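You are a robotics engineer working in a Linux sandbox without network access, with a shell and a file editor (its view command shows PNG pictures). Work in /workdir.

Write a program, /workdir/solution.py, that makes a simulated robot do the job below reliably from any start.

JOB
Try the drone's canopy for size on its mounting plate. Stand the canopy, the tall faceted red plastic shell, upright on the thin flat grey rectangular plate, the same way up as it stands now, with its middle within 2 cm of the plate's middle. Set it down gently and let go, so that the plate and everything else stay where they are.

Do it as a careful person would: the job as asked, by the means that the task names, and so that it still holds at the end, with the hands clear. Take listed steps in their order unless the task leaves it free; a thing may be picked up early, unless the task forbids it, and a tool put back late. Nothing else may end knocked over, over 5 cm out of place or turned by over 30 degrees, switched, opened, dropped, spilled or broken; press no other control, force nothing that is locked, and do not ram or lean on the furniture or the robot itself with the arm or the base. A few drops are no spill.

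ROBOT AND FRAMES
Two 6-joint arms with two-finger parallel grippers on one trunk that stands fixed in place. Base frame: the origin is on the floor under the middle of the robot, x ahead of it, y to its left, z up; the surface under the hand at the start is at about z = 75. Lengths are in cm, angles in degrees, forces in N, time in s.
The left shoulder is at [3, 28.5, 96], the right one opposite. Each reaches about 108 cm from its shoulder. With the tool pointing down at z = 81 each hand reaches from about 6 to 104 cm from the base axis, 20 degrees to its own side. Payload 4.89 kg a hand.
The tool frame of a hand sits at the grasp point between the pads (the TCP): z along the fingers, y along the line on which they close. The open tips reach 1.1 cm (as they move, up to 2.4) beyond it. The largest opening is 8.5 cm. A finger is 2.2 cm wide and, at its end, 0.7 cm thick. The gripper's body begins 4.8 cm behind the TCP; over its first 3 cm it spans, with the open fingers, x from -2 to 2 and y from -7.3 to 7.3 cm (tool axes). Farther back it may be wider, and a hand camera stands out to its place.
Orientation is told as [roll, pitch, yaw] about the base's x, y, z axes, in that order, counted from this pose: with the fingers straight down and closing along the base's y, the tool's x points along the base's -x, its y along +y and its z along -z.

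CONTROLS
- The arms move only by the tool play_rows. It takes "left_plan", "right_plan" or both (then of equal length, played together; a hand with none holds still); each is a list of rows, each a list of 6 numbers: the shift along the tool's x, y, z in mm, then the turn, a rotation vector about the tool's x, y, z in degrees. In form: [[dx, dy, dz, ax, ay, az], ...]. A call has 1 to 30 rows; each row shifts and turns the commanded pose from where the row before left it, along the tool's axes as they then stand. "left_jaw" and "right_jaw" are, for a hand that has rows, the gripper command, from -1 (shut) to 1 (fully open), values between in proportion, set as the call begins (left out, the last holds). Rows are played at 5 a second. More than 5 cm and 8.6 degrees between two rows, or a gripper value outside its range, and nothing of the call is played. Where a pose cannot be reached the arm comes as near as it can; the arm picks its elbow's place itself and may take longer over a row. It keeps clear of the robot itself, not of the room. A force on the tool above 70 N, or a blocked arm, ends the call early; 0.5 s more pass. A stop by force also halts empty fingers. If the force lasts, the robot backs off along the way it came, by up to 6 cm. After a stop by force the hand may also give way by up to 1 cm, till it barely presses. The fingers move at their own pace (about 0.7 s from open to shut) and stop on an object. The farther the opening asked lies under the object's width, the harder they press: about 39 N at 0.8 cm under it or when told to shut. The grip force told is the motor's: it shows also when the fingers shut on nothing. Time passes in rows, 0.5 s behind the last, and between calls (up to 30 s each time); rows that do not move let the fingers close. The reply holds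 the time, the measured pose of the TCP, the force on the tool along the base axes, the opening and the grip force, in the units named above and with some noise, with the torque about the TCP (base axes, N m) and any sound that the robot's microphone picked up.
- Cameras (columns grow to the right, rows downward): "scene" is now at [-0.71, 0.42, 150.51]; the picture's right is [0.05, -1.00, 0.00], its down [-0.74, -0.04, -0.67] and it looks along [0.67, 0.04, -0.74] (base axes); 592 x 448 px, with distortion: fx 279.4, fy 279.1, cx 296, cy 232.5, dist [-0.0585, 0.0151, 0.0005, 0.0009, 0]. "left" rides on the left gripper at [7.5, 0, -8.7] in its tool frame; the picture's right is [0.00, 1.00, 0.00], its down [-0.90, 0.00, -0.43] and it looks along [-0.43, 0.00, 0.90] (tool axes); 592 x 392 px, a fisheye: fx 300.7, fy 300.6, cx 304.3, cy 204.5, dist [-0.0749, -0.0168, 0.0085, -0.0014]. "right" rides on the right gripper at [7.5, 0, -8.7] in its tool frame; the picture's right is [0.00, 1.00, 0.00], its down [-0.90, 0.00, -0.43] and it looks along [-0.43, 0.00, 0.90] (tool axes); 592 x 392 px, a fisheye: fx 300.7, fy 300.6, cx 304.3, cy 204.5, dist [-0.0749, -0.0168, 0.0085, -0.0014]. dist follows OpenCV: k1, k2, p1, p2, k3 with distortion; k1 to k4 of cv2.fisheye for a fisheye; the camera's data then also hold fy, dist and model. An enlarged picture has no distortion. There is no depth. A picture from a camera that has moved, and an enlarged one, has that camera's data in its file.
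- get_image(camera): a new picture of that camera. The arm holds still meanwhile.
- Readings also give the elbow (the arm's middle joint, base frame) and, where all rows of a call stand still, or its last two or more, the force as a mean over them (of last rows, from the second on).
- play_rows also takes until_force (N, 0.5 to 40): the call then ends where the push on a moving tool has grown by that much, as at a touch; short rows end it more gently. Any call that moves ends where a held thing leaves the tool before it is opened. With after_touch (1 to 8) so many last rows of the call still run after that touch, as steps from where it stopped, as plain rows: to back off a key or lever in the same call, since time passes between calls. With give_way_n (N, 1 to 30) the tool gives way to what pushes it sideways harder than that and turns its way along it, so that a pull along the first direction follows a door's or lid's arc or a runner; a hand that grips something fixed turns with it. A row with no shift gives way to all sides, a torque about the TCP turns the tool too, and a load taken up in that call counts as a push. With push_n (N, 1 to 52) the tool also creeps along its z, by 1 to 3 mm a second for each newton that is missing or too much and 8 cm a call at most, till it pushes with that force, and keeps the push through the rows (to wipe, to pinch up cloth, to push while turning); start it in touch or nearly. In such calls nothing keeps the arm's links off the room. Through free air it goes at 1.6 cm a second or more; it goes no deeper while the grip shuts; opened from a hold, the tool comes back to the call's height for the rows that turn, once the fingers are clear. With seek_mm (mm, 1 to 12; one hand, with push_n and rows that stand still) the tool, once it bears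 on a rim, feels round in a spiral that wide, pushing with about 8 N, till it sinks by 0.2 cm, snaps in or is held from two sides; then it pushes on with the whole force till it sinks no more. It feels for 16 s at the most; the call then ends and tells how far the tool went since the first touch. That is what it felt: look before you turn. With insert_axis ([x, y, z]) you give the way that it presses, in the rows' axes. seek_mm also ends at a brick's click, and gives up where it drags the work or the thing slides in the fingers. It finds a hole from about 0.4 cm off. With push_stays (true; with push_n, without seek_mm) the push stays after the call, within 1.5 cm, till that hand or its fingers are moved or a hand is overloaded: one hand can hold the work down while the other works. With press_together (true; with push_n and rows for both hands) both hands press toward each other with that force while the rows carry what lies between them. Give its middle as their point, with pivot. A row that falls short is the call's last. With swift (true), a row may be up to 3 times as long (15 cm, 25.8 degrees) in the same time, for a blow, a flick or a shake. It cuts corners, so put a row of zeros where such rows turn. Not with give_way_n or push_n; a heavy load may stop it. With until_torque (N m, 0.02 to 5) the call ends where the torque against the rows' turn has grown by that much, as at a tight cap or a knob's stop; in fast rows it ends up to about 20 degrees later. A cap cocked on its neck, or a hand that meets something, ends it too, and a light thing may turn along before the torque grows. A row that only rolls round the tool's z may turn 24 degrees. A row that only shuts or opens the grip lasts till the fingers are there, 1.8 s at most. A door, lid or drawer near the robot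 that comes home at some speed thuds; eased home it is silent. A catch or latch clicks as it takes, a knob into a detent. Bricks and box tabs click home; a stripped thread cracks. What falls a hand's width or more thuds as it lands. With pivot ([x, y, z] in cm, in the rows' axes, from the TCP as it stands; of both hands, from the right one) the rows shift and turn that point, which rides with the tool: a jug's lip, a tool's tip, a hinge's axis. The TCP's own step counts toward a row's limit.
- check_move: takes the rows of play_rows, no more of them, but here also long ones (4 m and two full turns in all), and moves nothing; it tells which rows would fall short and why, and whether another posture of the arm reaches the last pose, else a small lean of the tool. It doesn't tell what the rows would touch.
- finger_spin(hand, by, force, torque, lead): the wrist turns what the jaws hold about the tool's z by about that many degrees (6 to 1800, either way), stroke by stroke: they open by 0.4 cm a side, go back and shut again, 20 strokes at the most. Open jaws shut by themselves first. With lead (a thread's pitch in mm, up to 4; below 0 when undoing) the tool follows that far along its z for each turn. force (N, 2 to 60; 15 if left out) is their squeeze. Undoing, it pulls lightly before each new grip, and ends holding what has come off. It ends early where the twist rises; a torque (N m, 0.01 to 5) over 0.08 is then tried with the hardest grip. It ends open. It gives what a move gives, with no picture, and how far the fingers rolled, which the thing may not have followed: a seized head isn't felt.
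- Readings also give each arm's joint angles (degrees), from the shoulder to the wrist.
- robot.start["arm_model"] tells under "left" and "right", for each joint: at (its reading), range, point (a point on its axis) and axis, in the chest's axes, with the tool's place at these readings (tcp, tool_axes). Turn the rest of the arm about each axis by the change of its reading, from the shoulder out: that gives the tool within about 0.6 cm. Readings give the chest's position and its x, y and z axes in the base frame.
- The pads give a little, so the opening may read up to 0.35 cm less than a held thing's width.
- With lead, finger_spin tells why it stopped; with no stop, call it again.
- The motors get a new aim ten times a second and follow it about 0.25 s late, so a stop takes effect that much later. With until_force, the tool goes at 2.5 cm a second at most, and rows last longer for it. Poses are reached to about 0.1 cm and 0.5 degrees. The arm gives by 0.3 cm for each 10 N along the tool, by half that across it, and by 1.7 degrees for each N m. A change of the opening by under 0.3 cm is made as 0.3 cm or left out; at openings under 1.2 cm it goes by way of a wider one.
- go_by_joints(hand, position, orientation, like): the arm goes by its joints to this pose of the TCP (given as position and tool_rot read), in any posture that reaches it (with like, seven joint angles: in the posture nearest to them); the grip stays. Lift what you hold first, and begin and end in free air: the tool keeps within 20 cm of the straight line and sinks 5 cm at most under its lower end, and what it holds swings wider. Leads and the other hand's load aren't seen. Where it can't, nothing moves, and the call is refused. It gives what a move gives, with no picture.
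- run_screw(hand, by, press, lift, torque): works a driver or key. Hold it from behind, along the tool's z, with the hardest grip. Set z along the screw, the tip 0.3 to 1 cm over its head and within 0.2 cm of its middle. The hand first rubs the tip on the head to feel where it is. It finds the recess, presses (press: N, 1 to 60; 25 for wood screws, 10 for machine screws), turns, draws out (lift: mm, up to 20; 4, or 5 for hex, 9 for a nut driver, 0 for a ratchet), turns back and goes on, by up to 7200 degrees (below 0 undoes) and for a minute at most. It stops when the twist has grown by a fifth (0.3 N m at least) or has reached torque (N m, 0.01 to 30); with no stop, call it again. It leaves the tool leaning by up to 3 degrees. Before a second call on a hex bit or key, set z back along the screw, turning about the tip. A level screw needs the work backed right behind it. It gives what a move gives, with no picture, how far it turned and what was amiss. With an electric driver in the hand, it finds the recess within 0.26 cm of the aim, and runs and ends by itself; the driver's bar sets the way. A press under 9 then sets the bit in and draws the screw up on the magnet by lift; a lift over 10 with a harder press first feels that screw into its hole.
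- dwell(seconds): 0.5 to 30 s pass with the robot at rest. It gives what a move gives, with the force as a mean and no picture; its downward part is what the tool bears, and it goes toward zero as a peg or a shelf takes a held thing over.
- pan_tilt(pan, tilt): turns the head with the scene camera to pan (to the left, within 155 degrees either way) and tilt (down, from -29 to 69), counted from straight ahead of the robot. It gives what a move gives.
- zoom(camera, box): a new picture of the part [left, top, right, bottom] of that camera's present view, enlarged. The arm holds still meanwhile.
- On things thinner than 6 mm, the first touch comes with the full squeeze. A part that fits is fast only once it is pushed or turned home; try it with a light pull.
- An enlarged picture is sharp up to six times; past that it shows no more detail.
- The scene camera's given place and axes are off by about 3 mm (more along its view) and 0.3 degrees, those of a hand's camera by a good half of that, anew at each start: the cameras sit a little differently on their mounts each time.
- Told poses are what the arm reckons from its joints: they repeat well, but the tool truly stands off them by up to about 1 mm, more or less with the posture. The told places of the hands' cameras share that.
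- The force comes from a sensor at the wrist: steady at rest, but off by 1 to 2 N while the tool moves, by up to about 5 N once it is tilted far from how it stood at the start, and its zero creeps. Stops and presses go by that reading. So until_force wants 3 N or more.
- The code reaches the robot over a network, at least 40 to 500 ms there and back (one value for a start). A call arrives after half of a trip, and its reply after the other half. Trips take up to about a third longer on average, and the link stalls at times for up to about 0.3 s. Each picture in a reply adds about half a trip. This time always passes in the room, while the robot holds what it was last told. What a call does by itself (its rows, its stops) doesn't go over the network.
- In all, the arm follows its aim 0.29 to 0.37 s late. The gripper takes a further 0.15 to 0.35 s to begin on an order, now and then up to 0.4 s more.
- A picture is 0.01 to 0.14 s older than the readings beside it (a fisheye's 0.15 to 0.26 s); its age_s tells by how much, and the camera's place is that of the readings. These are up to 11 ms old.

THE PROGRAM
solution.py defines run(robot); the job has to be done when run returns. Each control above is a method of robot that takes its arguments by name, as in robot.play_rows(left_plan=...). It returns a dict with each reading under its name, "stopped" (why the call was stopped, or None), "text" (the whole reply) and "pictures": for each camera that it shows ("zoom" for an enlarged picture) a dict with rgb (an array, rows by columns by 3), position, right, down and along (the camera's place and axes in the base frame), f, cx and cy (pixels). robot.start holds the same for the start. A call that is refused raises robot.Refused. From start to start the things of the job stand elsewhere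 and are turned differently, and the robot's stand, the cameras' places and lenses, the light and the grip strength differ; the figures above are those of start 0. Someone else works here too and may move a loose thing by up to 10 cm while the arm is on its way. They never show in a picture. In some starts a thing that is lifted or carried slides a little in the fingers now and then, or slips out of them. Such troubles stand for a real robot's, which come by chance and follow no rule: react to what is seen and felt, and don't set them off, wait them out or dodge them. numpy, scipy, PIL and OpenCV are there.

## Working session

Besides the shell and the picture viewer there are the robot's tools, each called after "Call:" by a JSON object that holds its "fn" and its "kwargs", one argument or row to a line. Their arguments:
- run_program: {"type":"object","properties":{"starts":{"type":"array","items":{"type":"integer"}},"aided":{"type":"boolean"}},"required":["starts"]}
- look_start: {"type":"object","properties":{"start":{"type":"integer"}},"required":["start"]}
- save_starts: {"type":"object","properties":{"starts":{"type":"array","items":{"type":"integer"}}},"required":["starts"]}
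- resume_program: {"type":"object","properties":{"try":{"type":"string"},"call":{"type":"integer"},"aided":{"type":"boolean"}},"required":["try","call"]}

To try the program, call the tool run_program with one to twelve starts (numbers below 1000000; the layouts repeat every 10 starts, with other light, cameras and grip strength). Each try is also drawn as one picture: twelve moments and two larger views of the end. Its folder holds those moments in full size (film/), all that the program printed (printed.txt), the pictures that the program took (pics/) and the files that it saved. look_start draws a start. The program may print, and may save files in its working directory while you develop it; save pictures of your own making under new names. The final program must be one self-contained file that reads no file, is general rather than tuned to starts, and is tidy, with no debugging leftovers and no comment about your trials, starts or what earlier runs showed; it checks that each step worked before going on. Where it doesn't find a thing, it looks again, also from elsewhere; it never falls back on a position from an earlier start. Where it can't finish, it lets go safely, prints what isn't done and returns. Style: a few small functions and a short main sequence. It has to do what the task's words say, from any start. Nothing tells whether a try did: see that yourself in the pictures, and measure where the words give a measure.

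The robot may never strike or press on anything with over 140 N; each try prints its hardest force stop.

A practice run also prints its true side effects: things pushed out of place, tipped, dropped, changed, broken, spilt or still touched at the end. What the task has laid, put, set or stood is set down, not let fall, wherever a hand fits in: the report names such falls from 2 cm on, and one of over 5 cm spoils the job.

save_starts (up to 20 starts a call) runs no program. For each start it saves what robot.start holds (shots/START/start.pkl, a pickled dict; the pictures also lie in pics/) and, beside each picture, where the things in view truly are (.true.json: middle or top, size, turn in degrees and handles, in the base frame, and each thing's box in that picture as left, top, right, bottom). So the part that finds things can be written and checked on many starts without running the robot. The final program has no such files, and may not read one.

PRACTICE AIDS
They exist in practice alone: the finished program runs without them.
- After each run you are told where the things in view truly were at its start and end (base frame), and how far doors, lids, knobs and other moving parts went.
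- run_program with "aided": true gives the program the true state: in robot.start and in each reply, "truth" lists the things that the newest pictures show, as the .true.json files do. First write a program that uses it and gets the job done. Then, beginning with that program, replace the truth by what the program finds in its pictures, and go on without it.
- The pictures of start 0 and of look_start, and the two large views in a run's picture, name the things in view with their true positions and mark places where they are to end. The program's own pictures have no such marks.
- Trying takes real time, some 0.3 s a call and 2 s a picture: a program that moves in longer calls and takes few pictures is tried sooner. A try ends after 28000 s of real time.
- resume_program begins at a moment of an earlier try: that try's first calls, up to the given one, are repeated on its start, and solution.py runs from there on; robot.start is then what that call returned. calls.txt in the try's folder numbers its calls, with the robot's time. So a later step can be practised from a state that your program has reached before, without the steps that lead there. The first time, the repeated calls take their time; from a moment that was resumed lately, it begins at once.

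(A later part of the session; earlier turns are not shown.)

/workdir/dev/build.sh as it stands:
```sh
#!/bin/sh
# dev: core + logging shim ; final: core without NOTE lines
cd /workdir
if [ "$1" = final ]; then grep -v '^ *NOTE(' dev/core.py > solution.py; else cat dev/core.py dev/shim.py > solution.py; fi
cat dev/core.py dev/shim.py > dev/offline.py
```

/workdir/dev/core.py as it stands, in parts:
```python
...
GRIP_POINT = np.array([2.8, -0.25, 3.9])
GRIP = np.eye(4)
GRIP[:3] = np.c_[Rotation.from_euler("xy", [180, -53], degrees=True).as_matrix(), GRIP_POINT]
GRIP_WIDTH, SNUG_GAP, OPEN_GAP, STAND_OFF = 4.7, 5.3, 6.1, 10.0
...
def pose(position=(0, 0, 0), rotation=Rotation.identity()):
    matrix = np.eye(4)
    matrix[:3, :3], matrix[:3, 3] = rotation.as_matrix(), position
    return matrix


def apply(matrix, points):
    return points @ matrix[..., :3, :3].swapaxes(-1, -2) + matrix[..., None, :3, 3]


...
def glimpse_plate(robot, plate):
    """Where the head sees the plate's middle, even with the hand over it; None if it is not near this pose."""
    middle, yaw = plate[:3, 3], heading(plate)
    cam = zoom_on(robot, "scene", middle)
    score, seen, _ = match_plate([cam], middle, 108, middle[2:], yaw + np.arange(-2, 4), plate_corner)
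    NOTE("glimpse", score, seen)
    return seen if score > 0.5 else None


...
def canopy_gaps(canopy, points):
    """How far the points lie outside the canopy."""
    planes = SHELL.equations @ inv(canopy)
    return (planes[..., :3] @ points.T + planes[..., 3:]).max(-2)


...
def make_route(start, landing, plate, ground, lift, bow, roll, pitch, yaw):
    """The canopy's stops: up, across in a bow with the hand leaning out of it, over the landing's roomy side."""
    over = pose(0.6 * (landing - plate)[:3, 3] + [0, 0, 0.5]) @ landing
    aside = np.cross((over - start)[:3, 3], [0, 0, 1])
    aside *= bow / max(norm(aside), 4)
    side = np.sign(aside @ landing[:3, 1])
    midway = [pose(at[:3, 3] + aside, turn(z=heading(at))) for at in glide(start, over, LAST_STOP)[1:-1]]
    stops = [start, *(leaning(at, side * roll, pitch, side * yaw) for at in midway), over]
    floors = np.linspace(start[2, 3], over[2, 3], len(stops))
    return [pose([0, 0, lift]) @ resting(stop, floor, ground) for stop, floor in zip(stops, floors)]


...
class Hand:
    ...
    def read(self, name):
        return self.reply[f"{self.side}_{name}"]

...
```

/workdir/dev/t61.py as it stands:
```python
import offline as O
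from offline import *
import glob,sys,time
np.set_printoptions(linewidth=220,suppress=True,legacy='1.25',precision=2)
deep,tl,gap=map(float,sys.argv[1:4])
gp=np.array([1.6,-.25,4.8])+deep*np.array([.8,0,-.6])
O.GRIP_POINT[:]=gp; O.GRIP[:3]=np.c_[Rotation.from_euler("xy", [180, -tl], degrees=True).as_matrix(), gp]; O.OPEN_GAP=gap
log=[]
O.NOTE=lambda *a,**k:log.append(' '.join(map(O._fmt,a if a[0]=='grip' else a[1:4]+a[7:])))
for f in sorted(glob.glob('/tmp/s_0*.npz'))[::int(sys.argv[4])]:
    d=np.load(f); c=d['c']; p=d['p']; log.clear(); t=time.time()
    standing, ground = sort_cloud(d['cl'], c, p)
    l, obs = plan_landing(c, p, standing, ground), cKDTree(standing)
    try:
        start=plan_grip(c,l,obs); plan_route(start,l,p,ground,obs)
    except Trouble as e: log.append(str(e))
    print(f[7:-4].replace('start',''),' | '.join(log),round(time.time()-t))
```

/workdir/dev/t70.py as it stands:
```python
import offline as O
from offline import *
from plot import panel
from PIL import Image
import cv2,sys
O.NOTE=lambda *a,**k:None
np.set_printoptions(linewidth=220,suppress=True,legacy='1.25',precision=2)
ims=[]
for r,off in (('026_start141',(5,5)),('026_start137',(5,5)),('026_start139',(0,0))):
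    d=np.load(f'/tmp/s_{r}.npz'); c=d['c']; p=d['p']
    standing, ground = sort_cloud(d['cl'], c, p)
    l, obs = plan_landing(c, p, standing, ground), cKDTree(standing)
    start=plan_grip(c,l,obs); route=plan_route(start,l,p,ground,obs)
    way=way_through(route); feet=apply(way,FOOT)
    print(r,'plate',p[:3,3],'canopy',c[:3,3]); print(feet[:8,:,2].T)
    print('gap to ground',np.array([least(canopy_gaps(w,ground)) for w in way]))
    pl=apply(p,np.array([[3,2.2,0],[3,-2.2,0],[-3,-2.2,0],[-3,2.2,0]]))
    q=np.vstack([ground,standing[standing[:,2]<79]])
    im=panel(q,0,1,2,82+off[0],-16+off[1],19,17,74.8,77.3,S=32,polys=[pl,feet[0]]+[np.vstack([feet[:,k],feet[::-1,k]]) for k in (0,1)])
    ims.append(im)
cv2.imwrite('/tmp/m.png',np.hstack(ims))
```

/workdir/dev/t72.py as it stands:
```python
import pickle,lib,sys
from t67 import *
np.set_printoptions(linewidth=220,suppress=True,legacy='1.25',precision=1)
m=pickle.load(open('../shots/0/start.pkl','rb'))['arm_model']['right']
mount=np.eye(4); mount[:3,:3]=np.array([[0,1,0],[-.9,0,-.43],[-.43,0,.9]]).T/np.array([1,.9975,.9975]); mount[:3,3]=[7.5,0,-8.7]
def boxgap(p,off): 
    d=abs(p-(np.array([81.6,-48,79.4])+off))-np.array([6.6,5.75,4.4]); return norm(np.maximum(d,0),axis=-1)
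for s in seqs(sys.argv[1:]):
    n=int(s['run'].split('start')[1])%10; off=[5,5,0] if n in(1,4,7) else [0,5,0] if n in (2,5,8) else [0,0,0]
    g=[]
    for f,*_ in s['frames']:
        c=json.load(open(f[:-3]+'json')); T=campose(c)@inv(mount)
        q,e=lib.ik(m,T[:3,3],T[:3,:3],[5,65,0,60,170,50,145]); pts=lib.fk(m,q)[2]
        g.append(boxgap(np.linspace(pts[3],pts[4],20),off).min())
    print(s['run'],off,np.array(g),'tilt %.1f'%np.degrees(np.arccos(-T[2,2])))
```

```bash
cd /workdir/dev; cat > t73.py <<'E'
import glob,re,sys
import numpy as np
for R in sorted(sum((glob.glob('/workdir/runs/'+p) for p in sys.argv[1:]),[])):
    t=None; out=[]; st=0; pl=None
    L=open(R+'/log.txt').read().split('\n')
    for i,l in enumerate(L):
        if re.match(r' +truth \d+ [a-z ]*canopy',l): t=[float(x) for x in re.findall(r'-?[\d.]+',l)][1:]
        if re.match(r' +truth \d+ grey',l): pl=[float(x) for x in re.findall(r'-?[\d.]+',l)][1:]; out.append('plate%s'%pl[:2]+'t%d'%pl[4]) if st else 0
        if re.match(r' +truth \d+ red tail',l) and st: out.append('TAIL')
        if l.startswith('stop 6') and not st: out.append('s6 tilt %d'%t[4]); st=1
        elif l.startswith('stands_on') and st==1: t0=t; out.append('land tilt %d z %.1f'%(t[4],t[2])); st=2
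        elif l.startswith('stands_on') and st==2: out.append('release shift %s yaw %d tilt %d'%(np.round(np.subtract(t,t0)[:3],1),t[3]-t0[3],t[4])); st=0
    print(R.split('/')[-1],' | '.join(out)[:230])
E
python t73.py '018_*' '022_*' '024_*' '025_*' '026_*'; python t61.py 1.5 53 6.1 5; python t61.py 1.5 51 6.1 5
```

```text
018_start116 
018_start118 
018_start119 
018_start120 
018_start121 
018_start122 
018_start123 
018_start124 
022_start116 
022_start120 
022_start130 
022_start133 
024_start115 
024_start116 
024_start117 
024_start120 
024_start133 
025_start104 s6 tilt 4 | land tilt 1 z 80.3 | release shift [0. 0. 0.] yaw 0 tilt 1
025_start105 s6 tilt 4 | plate[87.9, -5.2]t3 | land tilt 5 z 80.6 | plate[87.9, -5.2]t1 | release shift [-0.3 -0.2 -0.2] yaw -1 tilt 1 | s6 tilt 1 | land tilt 1 z 80.3 | release shift [0.1 0.  0.1] yaw -2 tilt 1
025_start120 s6 tilt 4 | TAIL | land tilt 0 z 80.3 | release shift [0. 0. 0.] yaw 0 tilt 0
025_start13 s6 tilt 1 | land tilt 1 z 80.3 | release shift [0. 0. 0.] yaw 0 tilt 1
025_start130 s6 tilt 1 | land tilt 1 z 80.3 | release shift [0. 0. 0.] yaw 0 tilt 1
026_start137 s6 tilt 1 | land tilt 1 z 80.3 | release shift [0. 0. 0.] yaw 0 tilt 1
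026_start138 s6 tilt 1 | land tilt 1 z 80.3 | release shift [0. 0. 0.] yaw 0 tilt 1
026_start139 s6 tilt 1 | land tilt 1 z 80.3 | release shift [0. 0. 0.] yaw 0 tilt 1
026_start140 s6 tilt 2 | land tilt 1 z 80.3 | release shift [0. 0. 0.] yaw 0 tilt 1
026_start141 s6 tilt 1 | plate[87.7, -6.5]t41 | plate[87.8, -6.5]t34 | TAIL | land tilt 3 z 81.3 | plate[87.4, -6.6]t47 | plate[87.1, -6.5]t55 | plate[87.6, -6.9]t22 | plate[87.9, -7.1]t10
026_start142 s6 tilt 4 | land tilt 2 z 80.3 | release shift [0. 0. 0.] yaw 0 tilt 2
026_start143 s6 tilt 1 | land tilt 2 z 80.3 | release shift [0. 0. 0.] yaw 0 tilt 2
026_start144 s6 tilt 2 | plate[92.9, -5.2]t3 | TAIL | land tilt 3 z 80.3 | plate[92.7, -5.2]t1 | release shift [ 0.  -0.2  0.1] yaw -2 tilt 1
026_start145 s6 tilt 1 | land tilt 1 z 80.3 | release shift [0. 0. 0.] yaw 0 tilt 1
026_start146 s6 tilt 1 | TAIL | land tilt 1 z 80.3 | release shift [0. 0. 0.] yaw 0 tilt 1
007_1 grip (0, 0, 0) -0.23 1.45 | 27.08 (0.45, 4.0, 10, 0, 0) [(0.61, 1.01)] [0.45 1.27 1.43 1.62 1.76 1.71 1.82] 4
007_6 grip (-7, 0, 0) 0.06 1.39 | 23.37 (0.45, 4.0, 10, 4, 0) [(0.57, 1.0)] [0.45 0.87 1.14 1.43 1.61 1.56 1.63] 3
011_10 grip (0, 0, 0) -0.42 0.84 | 27.90 (0.45, 4.0, 6, 0, 0) [(0.54, 1.03)] [0.45 1.34 1.44 1.54 1.66 1.63 1.73] 3
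012_12 grip (0, 0, 0) -0.31 1.06 | 25.00 (0.45, 3.5, 10, 4, 0) [(0.57, 1.11)] [1.08 0.95 1.21 1.48 1.75 1.91 1.73] 3
013_8 grip (0, 0, 0) -0.19 1.36 | 29.46 (0.45, 3.5, 6, 0, 0) [(0.52, 0.96)] [0.45 1.41 1.55 1.66 1.78 1.9  1.73] 3
022_120 grip (0, 0, 0) -0.26 0.66 | 33.55 (0.45, 3.5, 6, 0, 0) [(0.5, 1.07)] [0.45 1.02 1.18 1.28 1.4  1.49 1.44] 3
026_139 grip (0, 0, 0) -0.24 0.59 | 47.05 (0.45, 3.5, 10, 0, 0) [(0.28, 1.21)] [0.45 1.06 1.23 1.41 1.61 1.7  1.64] 4
007_1 grip (0, 0, 0) -0.12 1.44 | 27.63 (0.45, 4.0, 10, 0, 0) [(0.61, 0.95)] [0.45 1.27 1.43 1.62 1.76 1.71 1.82] 4
007_6 grip (0, 0, 0) -0.49 1.39 | 24.35 (0.45, 4.0, 10, 4, 0) [(0.59, 0.85)] [0.69 0.96 1.21 1.49 1.57 1.54 1.62] 3
011_10 grip (0, 0, 0) -0.32 0.80 | 28.56 (0.45, 3.5, 10, 4, 0) [(0.53, 0.99)] [0.45 0.89 1.15 1.43 1.72 1.61 1.73] 3
012_12 grip (0, 0, 0) -0.19 1.02 | 26.62 (0.45, 3.5, 6, 0, 0) [(0.57, 1.21)] [1.08 1.36 1.49 1.6  1.72 1.84 1.73] 3
013_8 grip (0, 0, 0) -0.08 1.35 | 31.00 (0.45, 3.5, 10, 0, 0) [(0.52, 1.19)] [0.45 1.18 1.38 1.56 1.76 1.81 1.73] 3
022_120 grip (0, 0, 0) -0.23 0.62 | 34.08 (0.45, 3.5, 6, 0, 0) [(0.5, 0.98)] [0.45 1.02 1.18 1.28 1.4  1.49 1.44] 3
026_139 grip (0, 0, 0) -0.13 0.55 | 47.05 (0.45, 3.5, 10, 0, 0) [(0.28, 1.1)] [0.45 1.06 1.23 1.41 1.61 1.7  1.64] 4
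```

```bash
cd /workdir; python - <<'E'
p='dev/core.py'; s=open(p).read()
def rep(a,b):
    global s
    assert s.count(a)==1,a
    s=s.replace(a,b)
rep('[180, -53]','[180, -51]')
rep('floors = np.linspace(start[2, 3], over[2, 3], len(stops))','floors = np.linspace(max(start[2, 3], plate[2, 3]), over[2, 3], len(stops))')
rep('return seen if score > 0.5 else None','return seen if score > 0.65 else None')
open(p,'w').write(s)
E
cp dev/core.py dev/core_v11.py; dev/build.sh; cd dev; python t70.py; python t61.py 1.5 51 6.1 3; python - <<'E'
from offline import *
for tl in (53,51):
    G=np.eye(4); G[:3]=np.c_[Rotation.from_euler("xy",[180,-tl],degrees=True).as_matrix(),GRIP_POINT]
    palm=np.array([(x,y,-4.8) for x in np.linspace(-2,2,9) for y in np.linspace(-3,3,13)])
    print(tl,canopy_gaps(pose(),apply(G,palm)).min())
E
```

```text
026_start141 plate [92.81 -5.27 76.15] canopy [101.26  -3.45  75.2 ]
[[76.62 76.83 77.03 77.24 77.44 77.65 77.85 77.85]
 [76.65 76.69 76.72 76.76 76.79 76.82 76.86 76.86]
 [76.73 76.72 76.71 76.7  76.69 76.69 76.68 76.68]
 [76.6  76.73 76.86 76.98 77.11 77.25 77.38 77.38]]
gap to ground [1.04 0.83 0.77 0.88 0.97 1.01 1.01 1.01 0.94 0.86 0.86 0.79 0.72 0.72 0.65 0.65 0.65 0.67 0.72 0.72 0.81 0.74 0.66 1.17 1.36]
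026_start137 plate [92.73 -4.95 75.85] canopy [101.1   -3.2   75.07]
[[76.33 76.54 76.74 76.94 77.15 77.35 77.55 77.55]
 [76.32 76.36 76.4  76.44 76.48 76.52 76.56 76.56]
 [76.4  76.39 76.39 76.39 76.39 76.38 76.38 76.38]
 [76.3  76.43 76.56 76.69 76.82 76.95 77.08 77.08]]
gap to ground [0.91 0.79 0.69 0.68 0.8  0.88 0.91 0.91 0.83 0.74 0.74 0.66 0.59 0.59 0.58 0.56 0.56 0.5  0.65 0.65 0.83 0.76 0.62 0.8  1.06]
026_start139 plate [ 87.8  -10.06  75.7 ] canopy [96.16 -8.3  75.01]
[[76.15 76.33 76.5  76.68 76.85 77.02 77.2  77.2 ]
 [76.17 76.18 76.19 76.2  76.21 76.22 76.23 76.23]
 [76.27 76.29 76.31 76.33 76.35 76.37 76.39 76.39]
 [76.15 76.3  76.45 76.6  76.75 76.9  77.05 77.05]]
gap to ground [0.81 0.53 0.49 0.45 0.54 0.6  0.63 0.63 0.57 0.53 0.53 0.5  0.49 0.49 0.52 0.55 0.55 0.53 0.6  0.6  0.72 0.72 0.56 0.76 0.87]
007_1 grip (0, 0, 0) -0.12 1.44 | 26.88 (0.45, 4.0, 10, 0, 0) [(0.61, 1.03)] [1.32 1.4  1.49 1.63 1.76 1.74 1.82] 3
007_4 grip (0, 0, 0) -0.04 0.81 | 59.08 (0.45, 3.5, 10, 4, 0) [(0.05, 1.16)] [1.19 1.27 1.37 1.64 1.93 1.71 1.69] 3
007_7 grip (0, 0, 0) -0.40 0.34 | 52.91 (0.45, 3.5, 10, 4, 0) [(0.11, 1.19)] [0.96 1.04 1.14 1.41 1.69 1.59 1.46] 3
010_7 grip (0, 0, 0) -0.17 1.44 | 26.33 (0.45, 3.5, 6, 0, 0) [(0.58, 1.06)] [1.24 1.36 1.46 1.57 1.7  1.66 1.74] 3
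011_12 grip (0, 0, 0) -0.19 1.26 | 26.83 (0.45, 4.0, 10, 0, 0) [(0.6, 1.01)] [1.13 1.22 1.3  1.47 1.64 1.55 1.63] 3
012_12 grip (0, 0, 0) -0.19 1.02 | 24.89 (0.45, 3.5, 10, 4, 0) [(0.57, 1.05)] [1.23 1.32 1.4  1.48 1.75 1.86 1.73] 3
013_11 grip (0, 0, 0) -0.16 0.88 | 32.11 (0.45, 3.5, 10, 4, 0) [(0.48, 1.25)] [1.17 1.25 1.34 1.42 1.65 1.76 1.67] 3
017_115 grip (0, 0, 0) -0.20 0.67 | 27.55 (0.45, 3.5, 10, 4, 0) [(0.53, 1.15)] [1.21 1.29 1.38 1.48 1.75 1.85 1.71] 3
022_116 grip (0, 0, 0) -0.18 0.56 | 27.67 (0.45, 3.5, 10, 4, 0) [(0.57, 0.88)] [1.17 1.26 1.34 1.42 1.67 1.85 1.67] 3
022_133 grip (0, 0, 0) -0.11 0.63 | 24.73 (0.45, 3.5, 10, 4, 0) [(0.55, 1.0)] [1.2  1.28 1.37 1.51 1.78 1.97 1.7 ] 3
026_139 grip (0, 0, 0) -0.13 0.55 | 45.86 (0.45, 3.5, 10, 0, 0) [(0.29, 1.19)] [1.14 1.22 1.31 1.42 1.61 1.7  1.64] 3
026_146 grip (0, 0, 0) -0.32 0.74 | 27.28 (0.45, 3.5, 6, 0, 0) [(0.52, 1.05)] [1.27 1.38 1.48 1.58 1.7  1.77 1.77] 3
53 0.7679032454841446
51 0.7551910213887565
```

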